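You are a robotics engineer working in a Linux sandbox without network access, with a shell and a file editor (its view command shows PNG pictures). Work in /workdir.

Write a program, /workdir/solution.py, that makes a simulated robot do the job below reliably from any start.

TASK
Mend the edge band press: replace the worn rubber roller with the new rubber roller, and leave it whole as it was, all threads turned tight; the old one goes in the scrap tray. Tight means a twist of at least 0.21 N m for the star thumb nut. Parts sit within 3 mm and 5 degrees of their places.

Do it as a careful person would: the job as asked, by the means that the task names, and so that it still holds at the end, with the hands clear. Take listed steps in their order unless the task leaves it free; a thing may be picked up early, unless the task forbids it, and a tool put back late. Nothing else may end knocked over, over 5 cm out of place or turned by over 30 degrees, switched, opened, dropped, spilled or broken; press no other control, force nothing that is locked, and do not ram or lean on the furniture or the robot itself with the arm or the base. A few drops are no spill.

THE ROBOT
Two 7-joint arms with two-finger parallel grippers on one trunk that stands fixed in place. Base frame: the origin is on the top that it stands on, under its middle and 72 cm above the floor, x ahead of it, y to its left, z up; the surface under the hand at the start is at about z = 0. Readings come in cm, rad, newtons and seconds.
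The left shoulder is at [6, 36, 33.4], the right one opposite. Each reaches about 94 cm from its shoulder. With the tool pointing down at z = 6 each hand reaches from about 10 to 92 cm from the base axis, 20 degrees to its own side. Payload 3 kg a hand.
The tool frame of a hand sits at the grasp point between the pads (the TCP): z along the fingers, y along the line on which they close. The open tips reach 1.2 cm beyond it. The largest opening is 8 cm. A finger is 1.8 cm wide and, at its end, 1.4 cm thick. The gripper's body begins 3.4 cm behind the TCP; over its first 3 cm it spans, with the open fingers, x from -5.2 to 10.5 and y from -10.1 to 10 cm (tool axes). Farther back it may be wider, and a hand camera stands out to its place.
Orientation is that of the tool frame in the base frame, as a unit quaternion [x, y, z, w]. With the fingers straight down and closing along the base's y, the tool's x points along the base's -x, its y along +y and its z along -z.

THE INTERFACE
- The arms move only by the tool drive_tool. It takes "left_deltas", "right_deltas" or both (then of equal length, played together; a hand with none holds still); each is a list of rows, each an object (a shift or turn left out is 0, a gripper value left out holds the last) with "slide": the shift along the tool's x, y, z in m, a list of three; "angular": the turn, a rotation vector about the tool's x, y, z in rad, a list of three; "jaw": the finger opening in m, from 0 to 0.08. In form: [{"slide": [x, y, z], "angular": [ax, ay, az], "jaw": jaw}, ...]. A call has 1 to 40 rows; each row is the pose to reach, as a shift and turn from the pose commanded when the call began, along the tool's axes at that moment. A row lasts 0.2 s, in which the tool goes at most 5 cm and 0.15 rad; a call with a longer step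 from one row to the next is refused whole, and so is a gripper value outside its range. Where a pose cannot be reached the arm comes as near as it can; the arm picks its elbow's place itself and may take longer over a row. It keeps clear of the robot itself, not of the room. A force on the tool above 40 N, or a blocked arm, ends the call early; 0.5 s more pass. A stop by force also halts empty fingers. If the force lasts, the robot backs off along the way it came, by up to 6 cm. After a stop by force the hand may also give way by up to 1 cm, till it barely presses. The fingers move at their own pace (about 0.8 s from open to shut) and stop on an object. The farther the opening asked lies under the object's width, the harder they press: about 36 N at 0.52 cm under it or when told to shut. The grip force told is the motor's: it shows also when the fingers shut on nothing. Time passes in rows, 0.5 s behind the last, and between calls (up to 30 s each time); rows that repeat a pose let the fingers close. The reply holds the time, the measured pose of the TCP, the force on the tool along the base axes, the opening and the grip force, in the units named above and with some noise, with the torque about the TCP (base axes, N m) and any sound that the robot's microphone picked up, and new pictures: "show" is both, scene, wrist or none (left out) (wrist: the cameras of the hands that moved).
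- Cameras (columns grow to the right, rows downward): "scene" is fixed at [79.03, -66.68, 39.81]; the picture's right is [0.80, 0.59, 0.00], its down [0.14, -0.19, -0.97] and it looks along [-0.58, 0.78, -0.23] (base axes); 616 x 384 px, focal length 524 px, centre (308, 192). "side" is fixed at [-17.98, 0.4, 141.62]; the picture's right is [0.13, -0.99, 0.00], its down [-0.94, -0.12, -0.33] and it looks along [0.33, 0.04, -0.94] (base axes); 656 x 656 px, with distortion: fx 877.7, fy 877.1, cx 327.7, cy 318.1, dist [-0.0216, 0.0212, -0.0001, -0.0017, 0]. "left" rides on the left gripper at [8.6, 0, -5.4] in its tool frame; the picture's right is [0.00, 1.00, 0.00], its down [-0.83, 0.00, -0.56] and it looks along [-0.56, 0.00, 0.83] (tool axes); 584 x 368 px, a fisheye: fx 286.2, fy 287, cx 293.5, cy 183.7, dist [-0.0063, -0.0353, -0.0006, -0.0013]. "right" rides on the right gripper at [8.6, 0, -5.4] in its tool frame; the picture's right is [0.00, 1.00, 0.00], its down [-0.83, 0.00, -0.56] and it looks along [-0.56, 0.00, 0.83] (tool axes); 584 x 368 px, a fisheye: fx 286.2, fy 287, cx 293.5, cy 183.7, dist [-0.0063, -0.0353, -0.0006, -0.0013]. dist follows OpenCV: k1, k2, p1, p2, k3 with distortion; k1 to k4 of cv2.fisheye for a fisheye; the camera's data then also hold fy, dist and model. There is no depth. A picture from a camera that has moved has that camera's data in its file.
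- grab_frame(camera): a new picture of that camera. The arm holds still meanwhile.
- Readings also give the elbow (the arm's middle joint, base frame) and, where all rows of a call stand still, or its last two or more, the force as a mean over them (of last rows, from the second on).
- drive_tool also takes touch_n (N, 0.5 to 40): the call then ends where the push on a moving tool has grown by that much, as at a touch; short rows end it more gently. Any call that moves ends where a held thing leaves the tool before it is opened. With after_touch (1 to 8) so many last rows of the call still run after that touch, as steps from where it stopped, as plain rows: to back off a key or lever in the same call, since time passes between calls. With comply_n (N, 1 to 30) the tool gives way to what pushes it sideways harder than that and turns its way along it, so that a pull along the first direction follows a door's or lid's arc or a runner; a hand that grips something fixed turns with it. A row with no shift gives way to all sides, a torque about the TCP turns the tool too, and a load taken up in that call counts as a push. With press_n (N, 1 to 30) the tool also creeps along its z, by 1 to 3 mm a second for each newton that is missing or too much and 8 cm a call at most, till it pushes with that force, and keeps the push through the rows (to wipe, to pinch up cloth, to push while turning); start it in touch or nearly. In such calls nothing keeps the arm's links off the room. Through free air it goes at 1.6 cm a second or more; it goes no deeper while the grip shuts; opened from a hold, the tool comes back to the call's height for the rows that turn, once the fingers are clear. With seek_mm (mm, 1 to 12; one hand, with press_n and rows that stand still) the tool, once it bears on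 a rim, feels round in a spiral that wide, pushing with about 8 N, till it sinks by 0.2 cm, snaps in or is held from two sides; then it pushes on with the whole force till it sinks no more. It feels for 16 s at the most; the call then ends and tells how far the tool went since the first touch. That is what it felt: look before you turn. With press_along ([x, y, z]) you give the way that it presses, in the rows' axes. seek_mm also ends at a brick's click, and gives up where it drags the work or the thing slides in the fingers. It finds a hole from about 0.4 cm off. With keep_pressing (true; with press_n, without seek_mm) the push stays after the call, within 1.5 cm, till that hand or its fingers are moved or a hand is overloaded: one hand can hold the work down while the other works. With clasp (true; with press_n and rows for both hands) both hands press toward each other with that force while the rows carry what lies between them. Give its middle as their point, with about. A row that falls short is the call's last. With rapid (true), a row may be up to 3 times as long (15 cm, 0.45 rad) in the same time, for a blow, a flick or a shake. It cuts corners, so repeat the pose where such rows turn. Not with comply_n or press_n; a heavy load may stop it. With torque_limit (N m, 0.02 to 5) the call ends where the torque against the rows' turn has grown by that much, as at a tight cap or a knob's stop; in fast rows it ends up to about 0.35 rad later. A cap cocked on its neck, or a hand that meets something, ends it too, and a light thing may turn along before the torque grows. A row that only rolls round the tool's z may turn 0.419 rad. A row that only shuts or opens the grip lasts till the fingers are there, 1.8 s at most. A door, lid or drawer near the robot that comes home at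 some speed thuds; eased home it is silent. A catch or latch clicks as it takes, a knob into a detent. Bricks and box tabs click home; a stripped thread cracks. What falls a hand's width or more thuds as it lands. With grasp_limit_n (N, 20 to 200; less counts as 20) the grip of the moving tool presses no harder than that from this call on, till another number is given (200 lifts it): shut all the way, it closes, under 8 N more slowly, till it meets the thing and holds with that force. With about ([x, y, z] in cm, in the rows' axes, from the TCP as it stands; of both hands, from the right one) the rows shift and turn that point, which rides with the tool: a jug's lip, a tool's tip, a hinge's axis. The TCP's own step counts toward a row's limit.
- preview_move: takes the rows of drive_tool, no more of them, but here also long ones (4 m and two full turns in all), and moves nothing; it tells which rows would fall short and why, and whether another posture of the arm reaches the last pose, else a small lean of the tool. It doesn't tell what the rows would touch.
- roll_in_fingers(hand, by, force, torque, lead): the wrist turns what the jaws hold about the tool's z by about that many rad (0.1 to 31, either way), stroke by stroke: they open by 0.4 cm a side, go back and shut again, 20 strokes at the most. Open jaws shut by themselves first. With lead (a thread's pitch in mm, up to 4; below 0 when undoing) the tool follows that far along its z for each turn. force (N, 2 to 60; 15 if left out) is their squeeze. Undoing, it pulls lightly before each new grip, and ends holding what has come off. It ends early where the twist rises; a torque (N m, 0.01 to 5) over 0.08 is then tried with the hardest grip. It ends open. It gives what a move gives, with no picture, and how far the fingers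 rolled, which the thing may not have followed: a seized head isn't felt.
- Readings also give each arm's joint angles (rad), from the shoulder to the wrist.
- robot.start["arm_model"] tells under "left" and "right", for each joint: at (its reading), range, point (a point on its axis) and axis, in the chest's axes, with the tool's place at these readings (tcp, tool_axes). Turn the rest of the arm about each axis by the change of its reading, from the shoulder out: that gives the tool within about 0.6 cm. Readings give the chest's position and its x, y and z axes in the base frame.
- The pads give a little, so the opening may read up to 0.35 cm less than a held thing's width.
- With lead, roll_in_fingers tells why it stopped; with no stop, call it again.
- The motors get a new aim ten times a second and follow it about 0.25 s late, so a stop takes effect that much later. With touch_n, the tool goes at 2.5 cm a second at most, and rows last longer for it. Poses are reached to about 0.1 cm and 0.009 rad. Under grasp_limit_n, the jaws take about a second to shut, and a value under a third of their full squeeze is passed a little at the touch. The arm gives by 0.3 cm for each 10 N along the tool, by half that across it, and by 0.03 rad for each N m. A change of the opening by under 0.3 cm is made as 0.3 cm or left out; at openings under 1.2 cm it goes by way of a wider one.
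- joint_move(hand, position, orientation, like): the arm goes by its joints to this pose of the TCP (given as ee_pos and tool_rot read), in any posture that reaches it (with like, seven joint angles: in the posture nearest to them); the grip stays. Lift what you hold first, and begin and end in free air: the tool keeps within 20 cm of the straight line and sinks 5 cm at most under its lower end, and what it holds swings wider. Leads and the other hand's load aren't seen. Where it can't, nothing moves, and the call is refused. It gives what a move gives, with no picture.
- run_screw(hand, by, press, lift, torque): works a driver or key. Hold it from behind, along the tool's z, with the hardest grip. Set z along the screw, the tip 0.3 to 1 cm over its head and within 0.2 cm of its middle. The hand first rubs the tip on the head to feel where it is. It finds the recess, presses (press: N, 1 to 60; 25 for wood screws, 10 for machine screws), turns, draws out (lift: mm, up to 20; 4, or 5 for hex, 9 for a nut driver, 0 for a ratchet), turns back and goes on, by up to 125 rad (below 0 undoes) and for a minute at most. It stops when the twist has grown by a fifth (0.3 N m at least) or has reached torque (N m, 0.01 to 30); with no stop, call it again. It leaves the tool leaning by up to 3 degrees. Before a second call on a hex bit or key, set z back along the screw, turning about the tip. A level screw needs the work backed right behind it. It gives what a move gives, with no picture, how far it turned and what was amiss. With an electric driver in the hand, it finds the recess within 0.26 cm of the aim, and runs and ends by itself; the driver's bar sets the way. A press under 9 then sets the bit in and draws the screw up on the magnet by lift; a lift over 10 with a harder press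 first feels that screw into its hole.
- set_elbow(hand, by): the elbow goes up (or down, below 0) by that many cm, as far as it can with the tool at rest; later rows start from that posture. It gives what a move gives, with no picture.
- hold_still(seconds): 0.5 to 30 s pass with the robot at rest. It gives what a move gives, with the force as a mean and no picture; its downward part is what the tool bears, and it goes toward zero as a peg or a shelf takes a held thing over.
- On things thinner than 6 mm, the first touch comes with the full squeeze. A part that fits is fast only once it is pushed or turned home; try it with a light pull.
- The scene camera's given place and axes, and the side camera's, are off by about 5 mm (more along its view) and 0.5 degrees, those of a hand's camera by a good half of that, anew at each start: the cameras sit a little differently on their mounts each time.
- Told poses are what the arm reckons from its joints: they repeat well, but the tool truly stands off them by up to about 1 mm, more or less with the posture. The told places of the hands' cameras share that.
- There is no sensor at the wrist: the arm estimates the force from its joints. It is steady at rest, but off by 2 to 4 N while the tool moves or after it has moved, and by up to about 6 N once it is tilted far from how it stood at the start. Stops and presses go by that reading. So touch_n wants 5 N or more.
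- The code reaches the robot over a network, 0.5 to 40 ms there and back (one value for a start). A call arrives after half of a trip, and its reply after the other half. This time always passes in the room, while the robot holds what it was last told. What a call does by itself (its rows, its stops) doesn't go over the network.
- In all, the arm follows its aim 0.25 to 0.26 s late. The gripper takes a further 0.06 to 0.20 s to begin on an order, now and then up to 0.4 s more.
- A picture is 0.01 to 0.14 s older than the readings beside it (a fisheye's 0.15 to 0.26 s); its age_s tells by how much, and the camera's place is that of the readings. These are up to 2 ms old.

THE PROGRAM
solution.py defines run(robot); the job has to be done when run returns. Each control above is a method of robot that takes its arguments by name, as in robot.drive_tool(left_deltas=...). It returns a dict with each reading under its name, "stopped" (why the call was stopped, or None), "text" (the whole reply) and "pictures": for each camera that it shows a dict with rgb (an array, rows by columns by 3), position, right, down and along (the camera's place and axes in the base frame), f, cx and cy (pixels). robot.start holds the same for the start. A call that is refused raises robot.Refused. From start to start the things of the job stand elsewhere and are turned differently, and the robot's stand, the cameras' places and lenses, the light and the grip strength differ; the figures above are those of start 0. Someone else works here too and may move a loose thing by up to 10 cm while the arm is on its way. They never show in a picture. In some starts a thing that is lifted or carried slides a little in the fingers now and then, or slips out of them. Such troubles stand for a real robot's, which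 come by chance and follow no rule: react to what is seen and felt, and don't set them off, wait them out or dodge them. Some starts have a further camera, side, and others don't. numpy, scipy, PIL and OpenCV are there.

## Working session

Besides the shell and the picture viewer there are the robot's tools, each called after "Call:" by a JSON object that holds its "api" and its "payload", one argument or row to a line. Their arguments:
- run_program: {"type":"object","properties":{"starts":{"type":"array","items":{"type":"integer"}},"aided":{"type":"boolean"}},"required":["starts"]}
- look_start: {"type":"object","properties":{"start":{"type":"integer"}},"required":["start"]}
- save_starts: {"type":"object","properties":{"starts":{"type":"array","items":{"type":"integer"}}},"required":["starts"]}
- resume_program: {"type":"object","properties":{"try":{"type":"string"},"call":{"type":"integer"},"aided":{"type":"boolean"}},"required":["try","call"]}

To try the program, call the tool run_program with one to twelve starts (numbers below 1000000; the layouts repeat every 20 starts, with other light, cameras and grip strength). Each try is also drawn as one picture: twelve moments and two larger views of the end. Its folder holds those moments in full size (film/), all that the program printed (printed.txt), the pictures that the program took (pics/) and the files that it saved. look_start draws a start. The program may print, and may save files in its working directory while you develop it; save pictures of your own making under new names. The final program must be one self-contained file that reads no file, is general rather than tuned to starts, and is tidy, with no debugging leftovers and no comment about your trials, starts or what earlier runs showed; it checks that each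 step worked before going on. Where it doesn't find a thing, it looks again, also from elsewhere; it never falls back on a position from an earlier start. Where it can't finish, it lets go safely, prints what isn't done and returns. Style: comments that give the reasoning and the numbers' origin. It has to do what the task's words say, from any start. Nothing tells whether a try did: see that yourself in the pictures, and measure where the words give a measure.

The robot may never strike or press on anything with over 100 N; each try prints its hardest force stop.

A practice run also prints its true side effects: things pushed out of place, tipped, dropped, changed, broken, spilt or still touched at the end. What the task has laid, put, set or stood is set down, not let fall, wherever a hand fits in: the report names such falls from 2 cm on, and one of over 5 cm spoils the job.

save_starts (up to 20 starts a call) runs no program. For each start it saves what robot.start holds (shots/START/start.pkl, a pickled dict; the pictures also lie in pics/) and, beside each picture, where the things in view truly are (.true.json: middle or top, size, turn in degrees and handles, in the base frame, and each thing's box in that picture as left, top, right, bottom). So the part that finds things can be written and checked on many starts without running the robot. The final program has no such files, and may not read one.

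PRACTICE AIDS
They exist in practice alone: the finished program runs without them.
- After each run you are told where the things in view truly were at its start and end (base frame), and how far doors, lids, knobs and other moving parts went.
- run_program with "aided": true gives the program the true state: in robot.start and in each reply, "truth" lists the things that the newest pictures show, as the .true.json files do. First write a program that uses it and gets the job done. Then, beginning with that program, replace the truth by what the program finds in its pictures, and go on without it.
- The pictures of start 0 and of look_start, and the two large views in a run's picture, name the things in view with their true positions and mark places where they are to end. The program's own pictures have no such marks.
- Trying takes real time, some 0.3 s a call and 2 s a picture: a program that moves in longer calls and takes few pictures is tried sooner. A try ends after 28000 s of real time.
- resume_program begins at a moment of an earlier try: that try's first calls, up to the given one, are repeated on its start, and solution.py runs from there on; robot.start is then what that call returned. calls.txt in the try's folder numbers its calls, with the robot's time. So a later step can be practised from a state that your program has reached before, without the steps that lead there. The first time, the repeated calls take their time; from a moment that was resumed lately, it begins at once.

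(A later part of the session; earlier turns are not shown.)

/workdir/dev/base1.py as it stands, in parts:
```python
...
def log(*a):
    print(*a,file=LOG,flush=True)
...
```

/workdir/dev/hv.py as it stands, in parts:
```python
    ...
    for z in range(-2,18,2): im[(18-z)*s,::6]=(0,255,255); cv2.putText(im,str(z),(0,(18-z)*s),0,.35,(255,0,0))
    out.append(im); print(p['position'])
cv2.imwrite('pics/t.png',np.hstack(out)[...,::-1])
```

Call:
{"api": "run_program", "payload": {
  "starts": [3],
  "aided": true
}}

```text
start 3: the program ran to its end; ended at 282 s after 35 calls; force stops 0; side effects: none; picture: runs/011_start3/film.png
truly, at the start (base frame, cm): steel roller middle [22.9, 23.0, 6.8], turned -90.0 degrees; steel roller middle [22.9, 13.0, 6.8], turned -90.0 degrees; new rubber roller middle [22.9, -3.7, 3.8], turned 96.0 degrees; brass collar middle [22.9, 18.0, 8.8], turned -90.0 degrees; roller yoke middle [22.9, 18.0, 9.8], turned -90.0 degrees; spacer sleeve middle [22.9, 27.8, 11.1], turned -90.0 degrees; spacer sleeve middle [22.9, 8.2, 11.1], turned -90.0 degrees; finger guard middle [22.9, 18.0, 12.3], turned -90.0 degrees; star thumb nut middle [22.9, 27.8, 13.6], turned -90.0 degrees; star thumb nut middle [22.9, 8.2, 13.6], turned -90.0 degrees; worn rubber roller middle [22.9, 18.0, 6.2], turned -90.0 degrees; scrap top [23.9, -14.0, 2.2], turned -90.0 degrees; hinge leaflet middle [59.4, -4.5, 13.3], turned -90.0 degrees; press leaflet middle [59.4, 40.5, 13.3], turned -90.0 degrees; lid middle [76.0, 16.0, 23.6], turned 70.0 degrees; white spirit bottle middle [76.0, 16.0, 12.2], turned 70.0 degrees
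truly, at the end (base frame, cm): steel roller middle [22.9, 22.9, 6.8], turned -90.0 degrees; steel roller middle [22.8, 12.9, 6.8], turned -91.0 degrees; new rubber roller middle [22.9, -3.7, 3.8], turned 96.0 degrees; brass collar middle [22.8, 17.9, 8.8], turned -91.0 degrees; roller yoke middle [22.8, 17.9, 9.8], turned -91.0 degrees; spacer sleeve middle [22.9, 27.7, 11.1], turned -91.0 degrees; spacer sleeve middle [22.7, 8.1, 11.1], turned -91.0 degrees; finger guard middle [22.8, 17.9, 12.3], turned -91.0 degrees; star thumb nut middle [22.9, 27.7, 13.6], turned -91.0 degrees; star thumb nut middle [22.7, 8.1, 13.6], turned -124.0 degrees; worn rubber roller middle [22.8, 17.9, 6.2], turned -91.0 degrees; scrap top [23.9, -14.0, 2.2], turned -90.0 degrees; press base middle [22.3, 17.9, 7.8], turned -91.0 degrees; press job board middle [31.9, 18.0, 1.9], turned -90.0 degrees; scrap tray middle [23.9, -14.0, 3.6], turned -90.0 degrees; hinge leaflet middle [59.4, -4.5, 13.3], turned -90.0 degrees
```

```bash
cd /workdir; grep -E "^NUT|^PREV" runs/011_start3/log.txt | cut -c1-620
```

```text
NUT first [22.9, 8.2, 13.6] -90.0
PREV {'stopped': None, 'text': "right hand would fall short: row 2 (row 2: the arm would meet the robot's body; short by 0.8 cm and 0.0 rad; no clear posture reaches the last pose from here; it does with the tool turned by [-0.262, 0.0, 0.0] rad about the base axes)", 'right hand would fall short': "row 2 (row 2: the arm would meet the robot's body; short by 0.8 cm and 0.0 rad; no clear posture reaches the last pose from here; it does with the tool turned by [-0.262, 0.0, 0.0] rad about the base axes)"}
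PREV {'stopped': None, 'text': 'right hand would fall short: row 2 (row 2: the arm is stretched; short by 39.5 cm and 0.0 rad; no clear posture reaches the last pose from here)', 'right hand would fall short': 'row 2 (row 2: the arm is stretched; short by 39.5 cm and 0.0 rad; no clear posture reaches the last pose from here)'}
NUT roll 0 -3 10.8 -1.662 [22.84, 8.18, 14.29] 4.82 None None [('fingers rolled', -3.002)]
NUT 0 [22.9, 8.2, 13.6] 82.0
NUT roll 0.2 8 17.6 0.6 [22.9, 8.22, 14.15] 4.86 None the twist at the wrist rose to the torque asked for [('fingers rolled', 2.74)]
NUT 0.2 [22.9, 8.2, 13.6] -96.0
NUT roll 0 -3 11.0 -2.316 [22.87, 8.19, 14.2] 4.76 None None [('fingers rolled', -3.002)]
NUT 0 [22.9, 8.2, 13.6] 76.0
NUT roll 0.3 8 17.0 -0.175 [22.89, 8.24, 14.13] 4.76 None the twist at the wrist rose to the torque asked for [('fingers rolled', 2.897)]
NUT 0.3 [22.9, 8.2, 13.6] -109.0
NUT roll 0 -3 18.7 -3.037 [22.87, 8.16, 14.19] 4.74 None None [('fingers rolled', -3.002)]
NUT 0 [22.9, 8.2, 13.6] 62.0
NUT roll 0.35 8 17.0 -1.068 [22.92, 8.17, 14.09] 4.76 None the twist at the wrist rose to the torque asked for [('fingers rolled', 2.81)]
NUT 0.35 [22.9, 8.2, 13.6] -117.0
NUT roll 0 -3 30.0 -1.929 [22.89, 8.2, 14.16] 4.76 None None [('fingers rolled', -3.002)]
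NUT 0 [22.9, 8.2, 13.6] 54.0
NUT roll 0.45 8 16.6 0.01 [22.91, 8.21, 14.11] 4.76 None the twist at the wrist rose to the torque asked for [('fingers rolled', 2.845)]
NUT 0.45 [22.9, 8.2, 13.6] -119.0
NUT roll 0.45 3 19.7 0.876 [22.89, 8.12, 14.14] 4.72 None None [('fingers rolled', 3.002)]
NUT 0.45 [22.9, 8.2, 13.6] -120.0
NUT roll 0.6 3 26.0 0.719 [22.86, 8.16, 14.15] 4.82 None None [('fingers rolled', 3.002)]
NUT 0.6 [22.9, 8.2, 13.6] -121.0
NUT roll 0.8 3 16.5 1.609 [22.88, 8.15, 14.15] 4.88 None None [('fingers rolled', 3.002)]
NUT 0.8 [22.9, 8.2, 13.6] -121.0
NUT roll 1.1 3 24.9 1.475 [22.77, 8.28, 14.12] 4.72 None None [('fingers rolled', 3.002)]
NUT 1.1 [22.8, 8.1, 13.6] -122.0
NUT roll 1.5 3 25.0 1.335 [22.74, 8.13, 14.11] 4.74 None None [('fingers rolled', 3.002)]
NUT 1.5 [22.7, 8.1, 13.6] -123.0
NUT roll 2.0 3 24.8 1.182 [22.68, 8.08, 14.29] 4.8 None None [('fingers rolled', 3.002)]
NUT 2.0 [22.7, 8.1, 13.6] -124.0
```

```bash
mkdir -p /workdir/src; cd /workdir; cat > src/a_geometry.py <<'EOF'
"""Replace the worn rubber roller of the edge band press.

The press is a stack on two studs and three pins: two star nuts, the finger
guard, two spacer sleeves, the yoke, the brass collar and the roller.  The
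right hand takes the stack apart, lays the parts on the board, swaps the
roller and builds the stack up again.  The left hand serves the places that lie
too near the right shoulder.  All places come from the hand cameras.

Lengths are in cm and angles in degrees, in the robot's base frame, unless a
comment says otherwise.  The sizes of the press and its board were measured in
the hand cameras' pictures, those of the hand likewise and by touch.
"""
import copy
import itertools

import cv2
import numpy as np
from scipy.ndimage import map_coordinates
from scipy.optimize import least_squares
from scipy.spatial import ConvexHull
from scipy.spatial.transform import Rotation

UP = np.array([0.0, 0.0, 1.0])
BOARD = 1.8       # top of the wooden board
BASE = 4.2        # top of the press's green base
STUD = 9.8        # the studs stand this far to either side of the middle pin
FINGERTIP = 1.24  # the fingertips reach this far beyond the TCP


class Stuck(Exception):
    """A step cannot be finished; the text says which and why."""


class Dropped(Exception):
    """The part has left the fingers."""


# ---------------------------------------------------------------- geometry

def turn(axis, angle):
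    return Rotation.from_euler(axis, angle, degrees=True).as_matrix()


def spin(vector):
    """The rotation matrix of a rotation vector in rad."""
    return Rotation.from_rotvec(vector).as_matrix()


def spin_between(start, end):
    """The rotation vector (rad, in the axes of start) from start to end."""
    return Rotation.from_matrix(start.T @ end).as_rotvec()


def down(yaw, tilt=0.0):
    """Fingers down, the camera looking towards yaw; tilt > 0 raises the camera."""
    return turn('z', yaw) @ np.diag([-1.0, 1.0, -1.0]) @ turn('y', tilt)


def heading(rot):
    """The yaw of a frame, read from its y axis, which a tilt leaves alone."""
    return np.degrees(np.arctan2(-rot[0, 1], rot[1, 1]))


def wrap(angle):
    return (angle + 180) % 360 - 180


def length(vector):
    return float(np.linalg.norm(vector))


def along_ring(corners, spacing):
    """Points at about this spacing round a closed polygon, none on a corner."""
    points = []
    for a, b in zip(corners, np.roll(corners, -1, axis=0)):
        count = max(1, round(length(b - a) / spacing))
        points.append(a + np.outer((np.arange(count) + 0.5) / count, b - a))
    return np.vstack(points)


def circle(radius, x=0.0, y=0.0, z=0.0):
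    angles = np.arange(24) * np.pi / 12
    return np.c_[x + radius * np.cos(angles), y + radius * np.sin(angles), np.full(24, z)]


class Solid:
    """A box (size x, y, z) or a cylinder about its z (size diameter, height)."""

    def __init__(self, size, pos=(0, 0, 0), rot=np.eye(3), colours=()):
        self.round = len(size) == 2
        self.half = np.array([size[0], *size] if self.round else size, float) / 2
        self.pos, self.rot, self.colours = np.array(pos, float), rot, colours

    def at(self, pos, rot=None):
        other = copy.copy(self)
        other.pos, other.rot = np.array(pos, float), self.rot if rot is None else rot
        return other

    def world(self, points):
        return self.pos + np.asarray(points) @ self.rot.T

    def local(self, points):
        return (np.asarray(points) - self.pos) @ self.rot

    def corners(self):
        if self.round:
            radius, _, z = self.half
            return self.world(np.vstack([circle(radius, z=z), circle(radius, z=-z)]))
        return self.world(self.half * list(itertools.product((-1, 1), repeat=3)))

    def cloud(self):
        """Points through the solid, closer together than a stud with its margin is wide."""
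        axes = [np.linspace(-h, h, int(2 * h / 0.9) + 2) for h in self.half]
        points = np.stack(np.meshgrid(*axes), -1).reshape(-1, 3)
        if self.round:
            points = points[np.hypot(*points[:, :2].T) <= self.half[0]]
        return np.vstack([self.world(points), self.corners()])

    def outline(self, eye):
        """Points on the silhouette, counter-clockwise as seen from an eye above."""
        corners = self.corners()
        rays = corners - eye
        hull = ConvexHull(rays[:, :2] / np.maximum(-rays[:, 2:], 0.1))
        return along_ring(corners[hull.vertices], 0.4)

    def top(self, x, y):
        """The height of the upper face over these places, 0 beside the solid."""
        faces = ConvexHull(self.corners()).equations
        rise = np.where(np.abs(faces[:, 2]) < 1e-6, 1e-6, faces[:, 2])
        z = -(faces[:, 3] + x[..., None] * faces[:, 0] + y[..., None] * faces[:, 1]) / rise
        upper, lower = z[..., rise > 0].min(-1), z[..., rise < 0].max(-1)
        return np.where(upper >= lower, upper, 0)


class Part(Solid):
    """A loose thing.  Its x is the width that the fingers span, its z points up.

    seat is its middle in the frame of the press, grip the height of the TCP over
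    its underside, and marks are dark shapes on its top (stripes and holes).
    """

    def __init__(self, name, size, colours, seat=None, grip=None, marks=()):
        super().__init__(size, colours=colours)
        self.name, self.seat, self.grip, self.marks = name, seat, grip, marks
        self.width = size[0]
        self.seated = seat is not None

    def shown(self):
        """The piece of the part that has its colours."""
        return self

    def lean(self):
        return np.degrees(np.arccos(np.clip(self.rot[2, 2], -1, 1)))


class Nut(Part):
    def shown(self):
        """Only the star is red; the hub under it is black.  The lobes' hull is 3.1 across."""
        return Solid((3.1, 1.1), self.world([0, 0, 0.5]), self.rot, self.colours)


def guard_stripes():
    """The guard's six slanted stripes, counter-clockwise."""
    corners = np.array([(-1, -1), (1, -1), (1, 1), (-1, 1)]) * (2.0, 0.475)
    return [np.array([(x, y + (k - 2.5) * 2.25 - 0.29 * x, 0.25) for x, y in corners])
            for k in range(6)]


def press_fixtures():
    """What stays on the board, in the frame of the press: x ahead, y along the yoke."""
    steel = ('steel', 'black')
    solids = [Solid((35, 86, BOARD), (9, 0, BOARD / 2)),
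              Solid((11, 25, BASE), (-0.5, 0, BASE / 2)),
              Solid((3.2, 24.4, 0.1), (-4.2, 0, BASE), colours=('steel', 'red')),  # FEED plate
              Solid((0.8, 6.3), (0, 0, 7.35), colours=steel),                      # middle pin
              Solid((1.0, 2.0), (-3, -19.5, 2.8), colours=('brown',)),             # peg
              Solid((1.5, 12, 2.0), (13, 27, 2.8), colours=('brown',)),            # row of pegs
              Solid((15, 14, 1.2), (1, 28, 2.4), colours=('brown',)),              # two battens
              Solid((33, 90, 0.4), (36.5, 0, 13.1), turn('y', -54))]               # leaflets
    for side in (-1, 1):
        solids += [Solid((4.4, 5.2), (0, 5 * side, 6.8), colours=steel),           # steel roller
                   Solid((0.8, 1.1), (0, 5 * side, 9.95), colours=steel),          # its pin
                   Solid((1.6, 5.2), (0, STUD * side, 6.8), colours=steel),        # post
                   Solid((0.8, 4.4), (0, STUD * side, 11.6), colours=steel)]       # stud
    return solids


# The robot's own fixed parts: the camera pole with its clamp, and the feet of both arms.
ROBOT = [Solid((6, 90), (0, 0, 45)), Solid((15, 13), (0, 0, 6.5), colours=('steel', 'black')),
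         Solid((20, 45), (6, 36, 22.5)), Solid((20, 45), (6, -36, 22.5))]

# The hand without its fingers, in the tool frame: palm, side box, camera with stalk, wrist.
HAND = np.vstack([solid.cloud() for solid in (
    Solid((4.2, 20.2, 7.6), (0, 0, -7.2)), Solid((3.2, 3.6, 6), (-3.6, 0, -7.4)),
    Solid((2.6, 3.0, 2.6), (9.2, 0, -6.5), turn('y', -34)),
    Solid((6, 2, 1), (5, 0, -8.2), turn('y', -20)), Solid((10, 10), (0, 0, -16)))])


def hand_cloud(opening):
    """The hand with its fingers, which are 1.4 thick at the end and spread above."""
    fingers = [Solid(size, (0, side * (opening / 2 + out), z)).cloud() for side in (-1, 1)
               for size, out, z in (((1.8, 1.4, 1.8), 0.7, FINGERTIP - 0.9),
                                    ((2.0, 2.4, 2.8), 1.5, -2.0))]
    return np.vstack([HAND, *fingers])


class Terrain:
    """The height of the highest thing over each place, with all things widened by a margin.

    The hand always comes from above, so this tells how low it may go anywhere.
    """
    CELL = 0.2
    ORIGIN = np.array([-10.0, -80.0])
    SHAPE = (450, 850)

    def __init__(self, solids):
        self.heights = {0: np.zeros(self.SHAPE, np.float32)}
        for solid in solids:
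            corners = solid.corners()
            (i0, i1), (j0, j1) = self.cells(np.array([corners.min(0), corners.max(0)]))
            i, j = np.mgrid[i0:i1 + 1, j0:j1 + 1]
            top = solid.top(self.ORIGIN[0] + i * self.CELL, self.ORIGIN[1] + j * self.CELL)
            self.heights[0][i, j] = np.maximum(self.heights[0][i, j], top)

    def cells(self, points):
        index = np.rint((points[..., :2] - self.ORIGIN) / self.CELL).astype(int)
        index = np.clip(index, 0, np.array(self.SHAPE) - 1)
        return index[..., 0], index[..., 1]

    def height(self, points, margin=0):
        if margin not in self.heights:
            size = 2 * round(margin / self.CELL) + 1
            disc = cv2.getStructuringElement(cv2.MORPH_ELLIPSE, (size, size))
            self.heights[margin] = cv2.dilate(self.heights[0], disc)
        return self.heights[margin][self.cells(points)]

    def clearance(self, points, margin=0):
        """How far the points could sink together before one touches."""
        return float((points[:, 2] - self.height(points, margin)).min())


EOF
cat > src/b_vision.py <<'EOF'
# ------------------------------------------------------------------ vision

# Colours as log(R/G), log(B/G) and log(G), each less the wood's, so that the light and
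# the camera's colour cast drop out.  Brightness counts little, since shadows change it.
COLOURS = {'wood': [(0, 0, 0), (0.04, -0.04, -0.7)],
           'red': [(0.6, 0.22, -0.4), (1.0, 0.15, -0.9)],
           'orange': [(0.66, -0.55, -0.5)],
           'yellow': [(0.1, -1.25, 0), (0.16, -0.8, -0.6)],
           'green': [(-0.75, 0.05, -0.6)],
           'blue': [(-0.5, 0.7, -0.6)],
           'brown': [(0.3, 0.05, -1.3)],
           'steel': [(-0.14, 0.24, -0.1), (-0.2, 0.32, 0.6)],
           'black': [(-0.1, 0.22, -1.2), (-0.1, 0.22, -2.0)]}
COLOUR_WEIGHTS = np.array([1, 1, 0.3], np.float32)
FINGER_ROW = 248  # the fingers show below this row of a hand camera's picture


class View:
    """A picture of a hand camera, with the correction of that camera's mount."""

    def __init__(self, picture, mount):
        self.picture = picture
        self.rgb = picture['rgb'].astype(np.float32)
        logs = np.log(cv2.GaussianBlur(self.rgb, (0, 0), 0.7) + 4)
        red, green, blue = cv2.split(logs)
        self.tint = cv2.merge([red - green, blue - green, green])
        self.correct(mount)

    def correct(self, mount):
        """mount: the camera's shift (cm) and turn (rad) in its own axes."""
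        told = np.array([self.picture[axis] for axis in ('right', 'down', 'along')])
        self.eye = self.picture['position'] + mount[:3] @ told
        self.axes = spin(mount[3:]) @ told

    def bend(self, angle):
        """The fisheye's image radius, in focal lengths, at an angle off its axis."""
        return angle * np.polyval([*self.picture['dist'][::-1], 1], angle ** 2)

    def project(self, points):
        seen = (np.asarray(points) - self.eye) @ self.axes.T
        radius = np.linalg.norm(seen[..., :2], axis=-1, keepdims=True) + 1e-9
        flat = seen[..., :2] / radius * self.bend(np.arctan2(radius, seen[..., 2:]))
        lens = self.picture
        return flat * (lens['f'], lens['fy']) + (lens['cx'], lens['cy'])

    def rays(self, pixels):
        lens = self.picture
        flat = (np.asarray(pixels) - (lens['cx'], lens['cy'])) / (lens['f'], lens['fy'])
        radius = np.linalg.norm(flat, axis=-1, keepdims=True) + 1e-9
        angles = np.linspace(0, 1.4, 200)
        angle = np.interp(radius, self.bend(angles), angles)
        return np.concatenate([flat / radius * np.sin(angle), np.cos(angle)], -1) @ self.axes

    def on_plane(self, pixels, z):
        rays = self.rays(pixels)
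        return self.eye + rays * (self.eye[2] - z) / np.maximum(-rays[..., 2:], 1e-3)

    def inside(self, pixels):
        """Which pixels lie above the fingers and within the fisheye's circle."""
        off_axis = np.hypot(pixels[..., 0] - self.picture['cx'], pixels[..., 1] - self.picture['cy'])
        return (pixels[..., 1] > 2) & (pixels[..., 1] < FINGER_ROW) & (off_axis < 280)

    def pixels(self):
        return np.dstack(np.mgrid[:self.rgb.shape[0], :self.rgb.shape[1]][::-1])

    def coloured(self, colours, wood):
        """The mask of the pixels that are nearer to these colours than to any other."""
        nearest = {True: np.inf, False: np.inf}
        for name, shades in COLOURS.items():
            for shade in shades:
                away = (((self.tint - np.float32(wood + shade)) * COLOUR_WEIGHTS) ** 2).sum(-1)
                nearest[name in colours] = np.minimum(nearest[name in colours], away)
        return nearest[True] < nearest[False]

    def cover(self, rings):
        """The mask of the pixels within these closed rings of points."""
        mask = np.zeros(self.rgb.shape[:2], np.uint8)
        for ring in rings:
            cv2.fillPoly(mask, [np.rint(self.project(ring) * 16).astype(np.int32)], 1, shift=4)
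        return mask > 0

    def edges(self, ring, reach):
        """Find a colour step within reach (pixels) across a ring, at each of its points.

        Returns where the steps lie, the ring's outward normals, and the colours on the
        inner and outer side.  A step lies where the two colours are mixed half and half.
        """
        pixels = self.project(ring)
        tangents = np.roll(pixels, -1, 0) - np.roll(pixels, 1, 0)
        normals = tangents[:, ::-1] * (-1, 1) / np.linalg.norm(tangents, axis=1, keepdims=True)
        offsets = np.linspace(-reach, reach, 21)
        profile = sample(self.rgb, pixels[:, None] + normals[:, None] * offsets[:, None])
        inner, outer = profile[:, :3].mean(1), profile[:, -3:].mean(1)
        step = (inner - outer)[:, None]
        share = ((profile - outer[:, None]) * step).sum(-1) / ((step ** 2).sum(-1) + 1e-6)
        shift = (np.clip(share, 0, 1).sum(1) - 10.5) * reach / 10
        return pixels + normals * shift[:, None], normals, inner, outer


def sample(image, pixels):
    where = [pixels[..., 1], pixels[..., 0]]
    planes = [map_coordinates(plane, where, order=1, mode='nearest') for plane in cv2.split(image)]
    return np.stack(planes, -1)


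class Blob:
    """A patch of a part's colours in a view.  Pixels in blind tell nothing about the part."""

    def __init__(self, view, contour, blind):
        self.view, self.blind = view, blind
        hull = cv2.convexHull(contour)
        self.mask = cv2.fillConvexPoly(np.zeros(blind.shape, np.uint8), hull, 1)
        self.points = np.argwhere(self.mask)[:, ::-1]
        self.middle = self.points.mean(0)

    def rim_distance(self):
        """Each pixel's distance from the rim of the patch, below 0 within it."""
        outside, within = (cv2.distanceTransform(m, cv2.DIST_L2, cv2.DIST_MASK_PRECISE)
                           for m in (1 - self.mask, self.mask))
        return np.where(self.mask, 0.5 - within, outside - 0.5)

    def overlap(self, part):
        """Intersection over union of the patch and the part's silhouette."""
        drawn, seen = self.view.cover([part.shown().outline(self.view.eye)]), self.mask > 0
        either = ((drawn | seen) & ~self.blind).sum()
        return (drawn & seen & ~self.blind).sum() / max(either, 0.3 * drawn.sum(), 1)


def nudged(part, change):
    """The part shifted and turned by (x, y, turn about z[, z, turn about x, about y])."""
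    x, y, yaw, z, roll, pitch = np.r_[change, np.zeros(6 - len(change))]
    return part.at(part.pos + (x, y, z), spin([roll, pitch, yaw]) @ part.rot)


def fit_outline(part, blobs, freedoms):
    """Move the part till its silhouette lies on the rims of the blobs."""
    distances = [blob.rim_distance() for blob in blobs]
    for _ in range(4):
        rings = []
        for blob in blobs:
            ring = part.shown().outline(blob.view.eye)
            near_blind = cv2.dilate(blob.blind.astype(np.uint8), np.ones((5, 5)))
            rings.append(part.local(ring[sample(near_blind, blob.view.project(ring))[:, 0] == 0]))

        def misses(change):
            moved = nudged(part, change[1:])
            rims = [sample(distance, blob.view.project(moved.world(ring)))[:, 0] - change[0]
                    for blob, ring, distance in zip(blobs, rings, distances)]
            # change[0] swells the silhouette, as blur does; what is not seen stays as it is.
            return np.concatenate([*rims, 2 * change[:1], 0.5 * change[1:]])

        part = nudged(part, solve(misses, 1 + freedoms)[1:])
    return part


def solve(misses, unknowns):
    """Least squares from zero on, in which misses of over a pixel or so count less."""
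    return least_squares(misses, np.zeros(unknowns), loss='soft_l1', f_scale=0.7, x_scale='jac',
                         max_nfev=25).x


def mark_edges(part, view, reach):
    """The edges of the part's dark marks: points in its own frame, their pixels and normals."""
    found = []
    for mark in part.marks:
        ring = along_ring(mark, 0.3)
        pixels, normals, inner, outer = view.edges(part.world(ring), reach)
        good = view.inside(pixels) & (inner.sum(1) < 0.75 * outer.sum(1))
        found.append((ring[good], pixels[good], normals[good]))
    return [np.vstack(items) for items in zip(*found)]


def edge_misses(part, view, edges):
    points, pixels, normals = edges
    return ((view.project(part.world(points)) - pixels) * normals).sum(1)


def fit_marks(part, view):
    """Refine the place of a level part by its marks, to a fraction of a pixel."""
    for reach in (4, 3, 3):
        edges = mark_edges(part, view, reach)
        part = nudged(part, solve(
            lambda change: np.r_[edge_misses(nudged(part, change), view, edges), change], 3))
    return part


def calibrate(guard, views):
    """Fit the camera's mount and the guard's place to its stripes, seen from several sides.

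    The told mount is off by some 3 mm, and the yoke has only 0.7 mm of play.  An error of
    the mount turns with the hand and the guard's place does not, which tells them apart.
    Returns the mount, the guard, and the median miss in pixels.
    """
    edges = []
    for view in views:
        # Each view first finds the stripes by itself, wherever the wrong mount puts them.
        own = guard
        for reach in (8, 6, 4, 3):
            found = mark_edges(own, view, reach)
            own = nudged(own, solve(
                lambda change: np.r_[edge_misses(nudged(own, change), view, found), change], 6))
        edges.append(mark_edges(own, view, 3))

    def misses(change):
        for view in views:
            view.correct(change[:6])
        moved = nudged(guard, change[6:])
        return np.concatenate([*(edge_misses(moved, *pair) for pair in zip(views, edges)), change])

    best = solve(misses, 9)
    return best[:6], nudged(guard, best[6:]), float(np.median(np.abs(misses(best))))


EOF
cat > dev/t_cal.py <<'EOF'
import pickle,sys,time
exec(open('src/a_geometry.py').read()+open('src/b_vision.py').read())
np.set_printoptions(precision=3,suppress=True,linewidth=200)
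G=Part('guard',(5.2,23.6,.5),('yellow',),marks=guard_stripes())
def data(s):
    P=pickle.load(open(f'runs/007_start{s}/pics.pkl','rb'))
    c=[t for t in P[3][4] if t['name']=='finger guard'][0]['centre']
    return [View(p[2],np.zeros(6)) for p in P[2:7]+P[7:8]],np.array([c[0],c[1],12.25])
if __name__=='__main__':
  for s in (2,3,4,8,9,10,11,12,13,14,15,16):
    V,c=data(s); t=time.time()
    m,g,res=calibrate(G.at(c+(.1,-.1,0)),V[:5])
    for v in V: v.correct(m)
    each=[fit_marks(g,v) for v in V]
    print(s,m[:3],np.degrees(m[3:]),(g.pos-c)[:2],round(heading(g.rot),2),'res %.2f'%res,'views mm',np.array([(e.pos-g.pos)[:2]*10 for e in each]).round(1).ravel(),'%.1fs'%(time.time()-t))
EOF
python dev/t_cal.py
```

```text
2 [ 0.042  0.14  -0.339] [-0.212  0.204 -0.822] [ 0.077 -0.057] -1.43 res 0.36 views mm [ 0.1 -0.   0.1 -0.1  0.3  0.  -0.4 -0.1 -0.2  0.3  0.6  0.5] 0.3s
3 [ 0.052  0.046 -0.301] [ 0.168  0.036 -0.281] [ 0.012 -0.084] -0.83 res 0.29 views mm [-0.1  0.  -0.1  0.1  0.3 -0.2  0.1  0.  -0.4 -0.   0.8  0. ] 0.3s
4 [-0.307 -0.129  0.105] [ 0.307 -0.213 -0.031] [-0.014 -0.145] -0.88 res 0.37 views mm [-0.2  0.1 -0.   0.   0.5 -0.2 -0.5  0.1  0.1 -0.   1.  -0. ] 0.3s
8 [ 0.245 -0.249 -0.307] [0.161 0.263 0.031] [-0.109 -0.061] -0.84 res 0.31 views mm [-0.2  0.1  0.  -0.1  0.4  0.2  0.5 -0.4 -0.8  0.4  0.9 -0. ] 0.3s
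9 [-0.051  0.006  0.146] [ 0.367 -0.03   0.18 ] [-0.129 -0.035] -0.51 res 0.31 views mm [-0.2  0.  -0.2  0.1  0.3  0.1  0.2 -0.1 -0.2  0.   1.3 -0.6] 0.4s
10 [-0.186  0.123  0.039] [ 0.004 -0.186  0.105] [0.037 0.058] -0.39 res 0.30 views mm [-0.   0.  -0.   0.1  0.2 -0.1  0.2 -0.  -0.2 -0.1  1.5 -0.4] 0.3s
11 [ 0.255  0.312 -0.054] [ 0.311 -0.426 -0.26 ] [-0.03 -0.09] -0.5 res 0.35 views mm [-0.2  0.1  0.2  0.   0.1 -0.2 -0.   0.1 -0.2 -0.1  1.3  0.2] 0.4s
12 [ 0.211  0.306 -0.179] [ 0.378  0.336 -0.468] [-0.003 -0.049] -1.6 res 0.26 views mm [-0.   0.   0.2 -0.1 -0.1  0.1 -0.  -0.1 -0.1  0.2  0.9  0.3] 0.4s
13 [-0.163  0.082 -0.513] [ 0.404 -0.7    0.687] [ 0.048 -0.062] -0.05 res 0.33 views mm [-0.2  0.1 -0.   0.  -0.  -0.   0.2  0.1  0.2 -0.2  1.4 -0.3] 0.4s
14 [0.04  0.515 0.074] [-0.041 -0.036 -0.27 ] [-0.125  0.006] -1.12 res 0.30 views mm [-0.2  0.1  0.1 -0.1  0.1  0.   0.1 -0.1 -0.2  0.1  1.   0.3] 0.4s
15 [-0.171  0.012  0.033] [ 0.526 -0.37   0.054] [-0.063 -0.109] -0.59 res 0.33 views mm [-0.   0.   0.   0.1  0.3 -0.3  0.   0.1 -0.4 -0.1  1.7 -0. ] 0.4s
16 [-0.029  0.023  0.205] [ 0.056  0.233 -0.05 ] [ 0.043 -0.142] -0.72 res 0.32 views mm [-0.1  0.  -0.2  0.1  0.3 -0.   0.3 -0.2 -0.5  0.2  0.9  0.2] 0.3s
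```

```bash
cd /workdir; cat > dev/t_geo.py <<'EOF'
exec(open('dev/t_cal.py').read().split("if __name__")[0])
def stripes(q):
    L,w,p,sl,sw=q[:5]
    corners = np.array([(-1, -1), (1, -1), (1, 1), (-1, 1)]) * (L, w)
    return [np.array([(x, y + (k - 2.5) * p - sl * x, 0.25) for x, y in corners]) for k in range(6)]
D={s:data(s) for s in (2,3,4,8,9,10,11,12,13,14,15,16)}
q=np.array([2.0,.475,2.25,.29,0])
for it in range(4):
    G.marks=stripes(q); A=[]; O=[]; Y=[]; R=[]; Z=[]
    for s,(V,c) in D.items():
        for v in V: v.correct(np.zeros(6))
        m,g,res=calibrate(G.at(c),V[:5]); Y.append(heading(g.rot)); R.append(res); Z.append(m[:3])
        for v in V[:5]:
            v.correct(m)
            for k,mk in enumerate(g.marks):
                ring=along_ring(mk,.3); px,nr,i,o=v.edges(g.world(ring),3); ok=v.inside(px)
                P=g.local(v.on_plane(px,12.5))
                for a,b,good in zip(ring,P,ok):
                    if good:
                        end=abs(abs(a[0])-q[0])<1e-6
                        if end or abs(a[0])<1.5: A.append((k,end,np.sign(a[0]) if end else np.sign(a[1]-(k-2.5)*q[2]+q[3]*a[0]),b[0],b[1]))
            ring=along_ring(np.array([(-2.6,-11.8,.25),(2.6,-11.8,.25),(2.6,11.8,.25),(-2.6,11.8,.25)]),.4)
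            px,nr,i,o=v.edges(g.world(ring),4); P=g.local(v.on_plane(px,12.5)); e=g.local(v.eye)
            for a,b,good in zip(ring,P,v.inside(px)):
                if good and abs(abs(a[0])-2.6)<1e-6 and abs(a[1])<7 and e[0]*np.sign(a[0])<2.6: O.append((np.sign(a[0]),b[0],b[1]))
    A=np.array(A); S=A[A[:,1]==0]; E=A[A[:,1]==1]; O=np.array(O)
    x=np.linalg.lstsq(np.c_[S[:,2],S[:,0]-2.5,-S[:,3],np.ones(len(S))],S[:,4],rcond=None)[0]
    e=np.linalg.lstsq(np.c_[E[:,2],E[:,4],np.ones(len(E))],E[:,3],rcond=None)[0]
    o=np.linalg.lstsq(np.c_[O[:,0],O[:,2],np.ones(len(O))],O[:,1],rcond=None)[0]
    print('w,p,sl,off',x,'L,yaw,off',e,'outline',o,'yaw %.2f±%.2f res %.2f'%(np.mean(Y),np.std(Y),np.mean(R)),np.mean(Z,0))
    q[:4]=e[0],x[0],x[1],x[2]+e[1]
print([round(float(np.mean(S[S[:,0]==k,4]+q[3]*S[S[:,0]==k,3]-S[S[:,0]==k,2]*q[1])),3) for k in range(6)], np.round(Y,2))
EOF
python dev/t_geo.py
```

```text
w,p,sl,off [0.483 2.248 0.304 0.001] L,yaw,off [ 1.997 -0.008 -0.001] outline [ 2.571 -0.007 -0.003] yaw -0.75±0.43 res 0.32 [-0.006  0.1   -0.091]
w,p,sl,off [0.482 2.247 0.306 0.001] L,yaw,off [ 1.994 -0.006 -0.002] outline [ 2.567 -0.006 -0.004] yaw 0.18±3.22 res 0.25 [-0.119  0.119 -0.07 ]
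w,p,sl,off [0.483 2.246 0.309 0.   ] L,yaw,off [ 1.993 -0.005 -0.002] outline [ 2.563 -0.005 -0.005] yaw 0.67±4.65 res 0.23 [-0.179  0.141 -0.052]
w,p,sl,off [0.483 2.244 0.31  0.002] L,yaw,off [ 1.991 -0.004 -0.   ] outline [ 2.564 -0.004 -0.002] yaw -0.79±0.51 res 0.21 [ 0.05   0.13  -0.053]
[-5.607, -3.367, -1.12, 1.124, 3.369, 5.614] [-1.31 -0.7  -0.7  -0.66 -0.39 -0.28 -1.88 -1.45  0.03 -0.95 -0.54 -0.59]
```

```bash
cd /workdir; python - <<'EOF'
import pickle
S=pickle.load(open('shots/0/start.pkl','rb'))
for h in('left','right'):
    m=S['arm_model'][h]; print(h,list(m.keys()) if isinstance(m,dict) else type(m)); 
    print(m['joints'][-1] if 'joints' in m else m)
s=open('src/a_geometry.py').read()
s=s.replace("(2.0, 0.475)","(2.0, 0.483)").replace("0.29 * x","0.3125 * x")
s=s.replace('''class Dropped(Exception):
    """The part has left the fingers."""
''','''class Mishap(Exception):
    """Something went otherwise than planned; the step can be tried again."""
''')
open('src/a_geometry.py','w').write(s)
s=open('src/b_vision.py').read()
s=s.replace("""    planes = [map_coordinates(plane, where, order=1, mode='nearest') for plane in cv2.split(image)]
    return np.stack(planes, -1)""","""    return np.stack([map_coordinates(plane, where, float, order=1, mode='nearest')
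                     for plane in cv2.split(image)], -1)""")
a=s.index("def fit_marks"); 
s=s[:a]+'''def fit_marks(part, view, freedoms=3):
    """Refine the place of a level part by its marks, to a fraction of a pixel."""
    cores = np.vstack([(along_ring(mark, 0.4) + mark.mean(0)) / 2 for mark in part.marks])
    steps = np.arange(-1.0, 1.01, 0.1)
    shifts = np.array([(x, y, 0) for x in steps for y in steps])
    light = sample(view.tint[..., 2], view.project(part.world(cores) + shifts[:, None]))
    part = part.at(part.pos + shifts[light.mean((1, 2)).argmin()])
    scale = view.picture['f'] / length(part.pos - view.eye)  # pixels to the cm
    for reach in (0.35, 0.25, 0.15, 0.15):
        edges = mark_edges(part, view, max(3, reach * scale))
        part = nudged(part, solve(
            lambda change: np.r_[edge_misses(nudged(part, change), view, edges), change], freedoms))
    return part


def calibrate(guard, views):
    """Fit the camera's mount and the guard's place to its stripes, seen from several places.

    The told mount is off by some 3 mm, and the yoke has only 0.7 mm of play.  An error of
    the mount moves with the hand and the guard does not, which tells them apart.
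    Returns the mount, the guard, and the median miss in pixels.
    """
    # Each view first finds the stripes by itself, wherever the wrong mount puts them.
    edges = [mark_edges(fit_marks(guard, view, 6), view, 3) for view in views]

    def misses(change):
        for view in views:
            view.correct(change[:6])
        moved = nudged(guard, change[6:])
        return np.concatenate([*(edge_misses(moved, *pair) for pair in zip(views, edges)), change])

    best = solve(misses, 9)
    return best[:6], nudged(guard, best[6:]), float(np.median(np.abs(misses(best))))


def plate_colours(press, view, blur):
    """The colours on and round the FEED plate, which shows whatever is taken off the press."""
    x, y = np.meshgrid(np.arange(-7, -2.5, 0.15), np.arange(-13.5, 13.6, 0.15))
    grid = np.c_[x.ravel(), y.ravel(), np.full(x.size, BASE)]
    hues = cv2.GaussianBlur(view.tint[..., :2], (0, 0), blur)
    return lambda change: 10 * sample(hues, view.project(nudged(press, change).world(grid))).ravel()


def follow_press(press, view, first_press, first_view):
    """Where the press stands now, given a view of it from where it stood at first."""
    for blur in (5, 1):
        first = plate_colours(first_press, first_view, blur)([])
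        now = plate_colours(press, view, blur)
        press = nudged(press, solve(lambda change: now(change) - first, 3))
    return press


def crossing(blobs):
    """Where the sight lines to two blobs pass each other, and how far apart they are there."""
    eyes = [blob.view.eye for blob in blobs]
    rays = [blob.view.rays(blob.middle) for blob in blobs]
    ranges = np.linalg.lstsq(np.c_[rays[0], -rays[1]], eyes[1] - eyes[0], rcond=None)[0]
    a, b = (eye + ray * far for eye, ray, far in zip(eyes, rays, ranges))
    return (a + b) / 2, length(a - b)


def rough_pose(part, blob, z):
    """The part put level on a blob, its middle at height z and its longer side along the blob's."""
    points = blob.view.on_plane(blob.points[::3], z)
    if part.round:
        return part.at(points.mean(0), np.eye(3))
    x, y = np.linalg.eigh(np.cov(points[:, :2].T))[1][:, -1]
    # Of the two ways round take the one nearer to how it lay before.
    before = heading(part.rot)
    yaw = before + wrap(2 * (np.degrees(np.arctan2(-x, y)) - before)) / 2
    return part.at(points.mean(0), turn('z', yaw))


'''
open('src/b_vision.py','w').write(s)
EOF
python dev/t_cal.py | cut -c1-150 | head -5; grep -h "stopped in row" runs/00[5-7]*/log.txt | sed 's/.*stopped in row [0-9]* (\(left\|right\) hand): //; s/ {.*//' | sort | uniq -c
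```

```text
left ['at', 'range', 'point', 'axis', 'slides', 'tcp', 'tool_axes']
{'at': [0.06405, -0.04398, 0.01972, 1.99648, 0.00105, 1.18892, 0.08395], 'range': [[-2.86234, 2.86234], [-1.72788, 1.72788], [-2.86234, 2.86234], [0.10472, 3.03687], [-2.86234, 2.86234], [-0.57596, 3.12414], [-3.64774, 2.07694]], 'point': [[6.0, 36.0, 0.0], [6.0, 36.0, 0.0], [4.61, 36.09, 31.57], [12.83, 35.4, 31.94], [51.4, 32.17, 25.29], [51.4, 32.17, 25.29], [60.17, 31.44, 14.59]], 'axis': [[0.0, 0.0, -1.0], [0.0639, 0.998, 0.0], [0.0438, -0.0028, -0.999], [0.0836, 0.9965, 0.0009], [-0.9248, 0.0772, 0.3725], [0.0832, 0.9965, -0.0001], [-0.0001, 0.0001, 1.0]], 'slides': [False, False, False, False, False, False, False], 'tcp': [60.17, 31.44, 4.59], 'tool_axes': [[-1.0, -0.0007, -0.0001], [-0.0007, 1.0, -0.0001], [0.0001, -0.0001, -1.0]]}
right ['at', 'range', 'point', 'axis', 'slides', 'tcp', 'tool_axes']
{'at': [0.29863, 0.19443, 0.07103, 1.62892, -0.01414, 1.31842, 0.37193], 'range': [[-2.86234, 2.86234], [-1.72788, 1.72788], [-2.86234, 2.86234], [0.10472, 3.03687], [-2.86234, 2.86234], [-0.57596, 3.12414], [-3.64774, 2.07694]], 'point': [[6.0, -36.0, 0.0], [6.0, -36.0, 0.0], [11.83, -34.2, 31.01], [19.38, -31.27, 29.42], [55.98, -17.13, 27.83], [55.98, -17.13, 27.83], [64.19, -13.93, 17.14]], 'axis': [[0.0, 0.0, 1.0], [-0.2941, 0.9558, 0.0], [0.1846, 0.0568, 0.9812], [-0.3599, 0.9329, 0.0137], [0.9023, 0.3517, -0.2493], [-0.3632, 0.9317, 0.0], [0.0003, 0.0001, -1.0]], 'slides': [False, False, False, False, False, False, False], 'tcp': [64.19, -13.93, 7.14], 'tool_axes': [[-1.0, 0.0002, -0.0003], [0.0002, 1.0, 0.0001], [0.0003, 0.0001, -1.0]]}
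2 [ 0.168  0.098 -0.311] [ 0.027  0.714 -1.07 ] [ 0.059 -0.049] -1.54 res 0.26 views mm [-3.3  1.1 -3.6  1.1 -3.3  1.4  4.4 -1.7  0.1  0.1  4.9 -1.4] 
3 [ 0.141  0.075 -0.289] [ 0.064  0.38  -0.477] [ 0.019 -0.087] -0.88 res 0.18 views mm [-2.5  0.8 -4.4  1.5  0.2 -0.1  4.4 -1.4  4.2 -1.6  3.1 -0.8] 
4 [-0.166 -0.205  0.178] [ 0.672  0.337 -0.179] [ 0.767 -0.402] -0.56 res 0.18 views mm [-7.3  2.5 -7.7  2.6  0.8 -0.3 -3.5  1.1 -2.8  0.8 -0.6 -0.2] 
8 [ 0.392 -0.176 -0.31 ] [-0.118  0.823 -0.426] [-0.187 -0.032] -1.3 res 0.23 views mm [-3.9  1.3 -5.1  1.6 -4.3  1.8  6.7 -2.4 -1.6  0.7  4.8 -1.2] 0
9 [0.047 0.072 0.163] [ 0.086  0.348 -0.067] [-0.145 -0.029] -0.46 res 0.21 views mm [-2.5  0.8 -4.5  1.4  4.6 -1.3  5.3 -1.8  5.6 -1.9  7.7 -2.5] 0.5
    139 the force on the tool changed by as much as was asked; the commanded pose now lies on the row's line, as far along as the tool got
     13 the force on the tool passed its limit at 40 N (the readings are from after the stop); the commanded pose is now the measured one
      1 the force on the tool passed its limit at 43 N (the readings are from after the stop); the commanded pose is now the measured one
      1 the force on the tool passed its limit at 45 N (the readings are from after the stop); the commanded pose is now the measured one
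      1 the force on the tool passed its limit at 60 N (the readings are from after the stop); the commanded pose is now the measured one
     12 the held thing left the tool; the commanded pose is now the measured one
      2 the torque grew by the amount asked; the commanded pose is now the measured one
```

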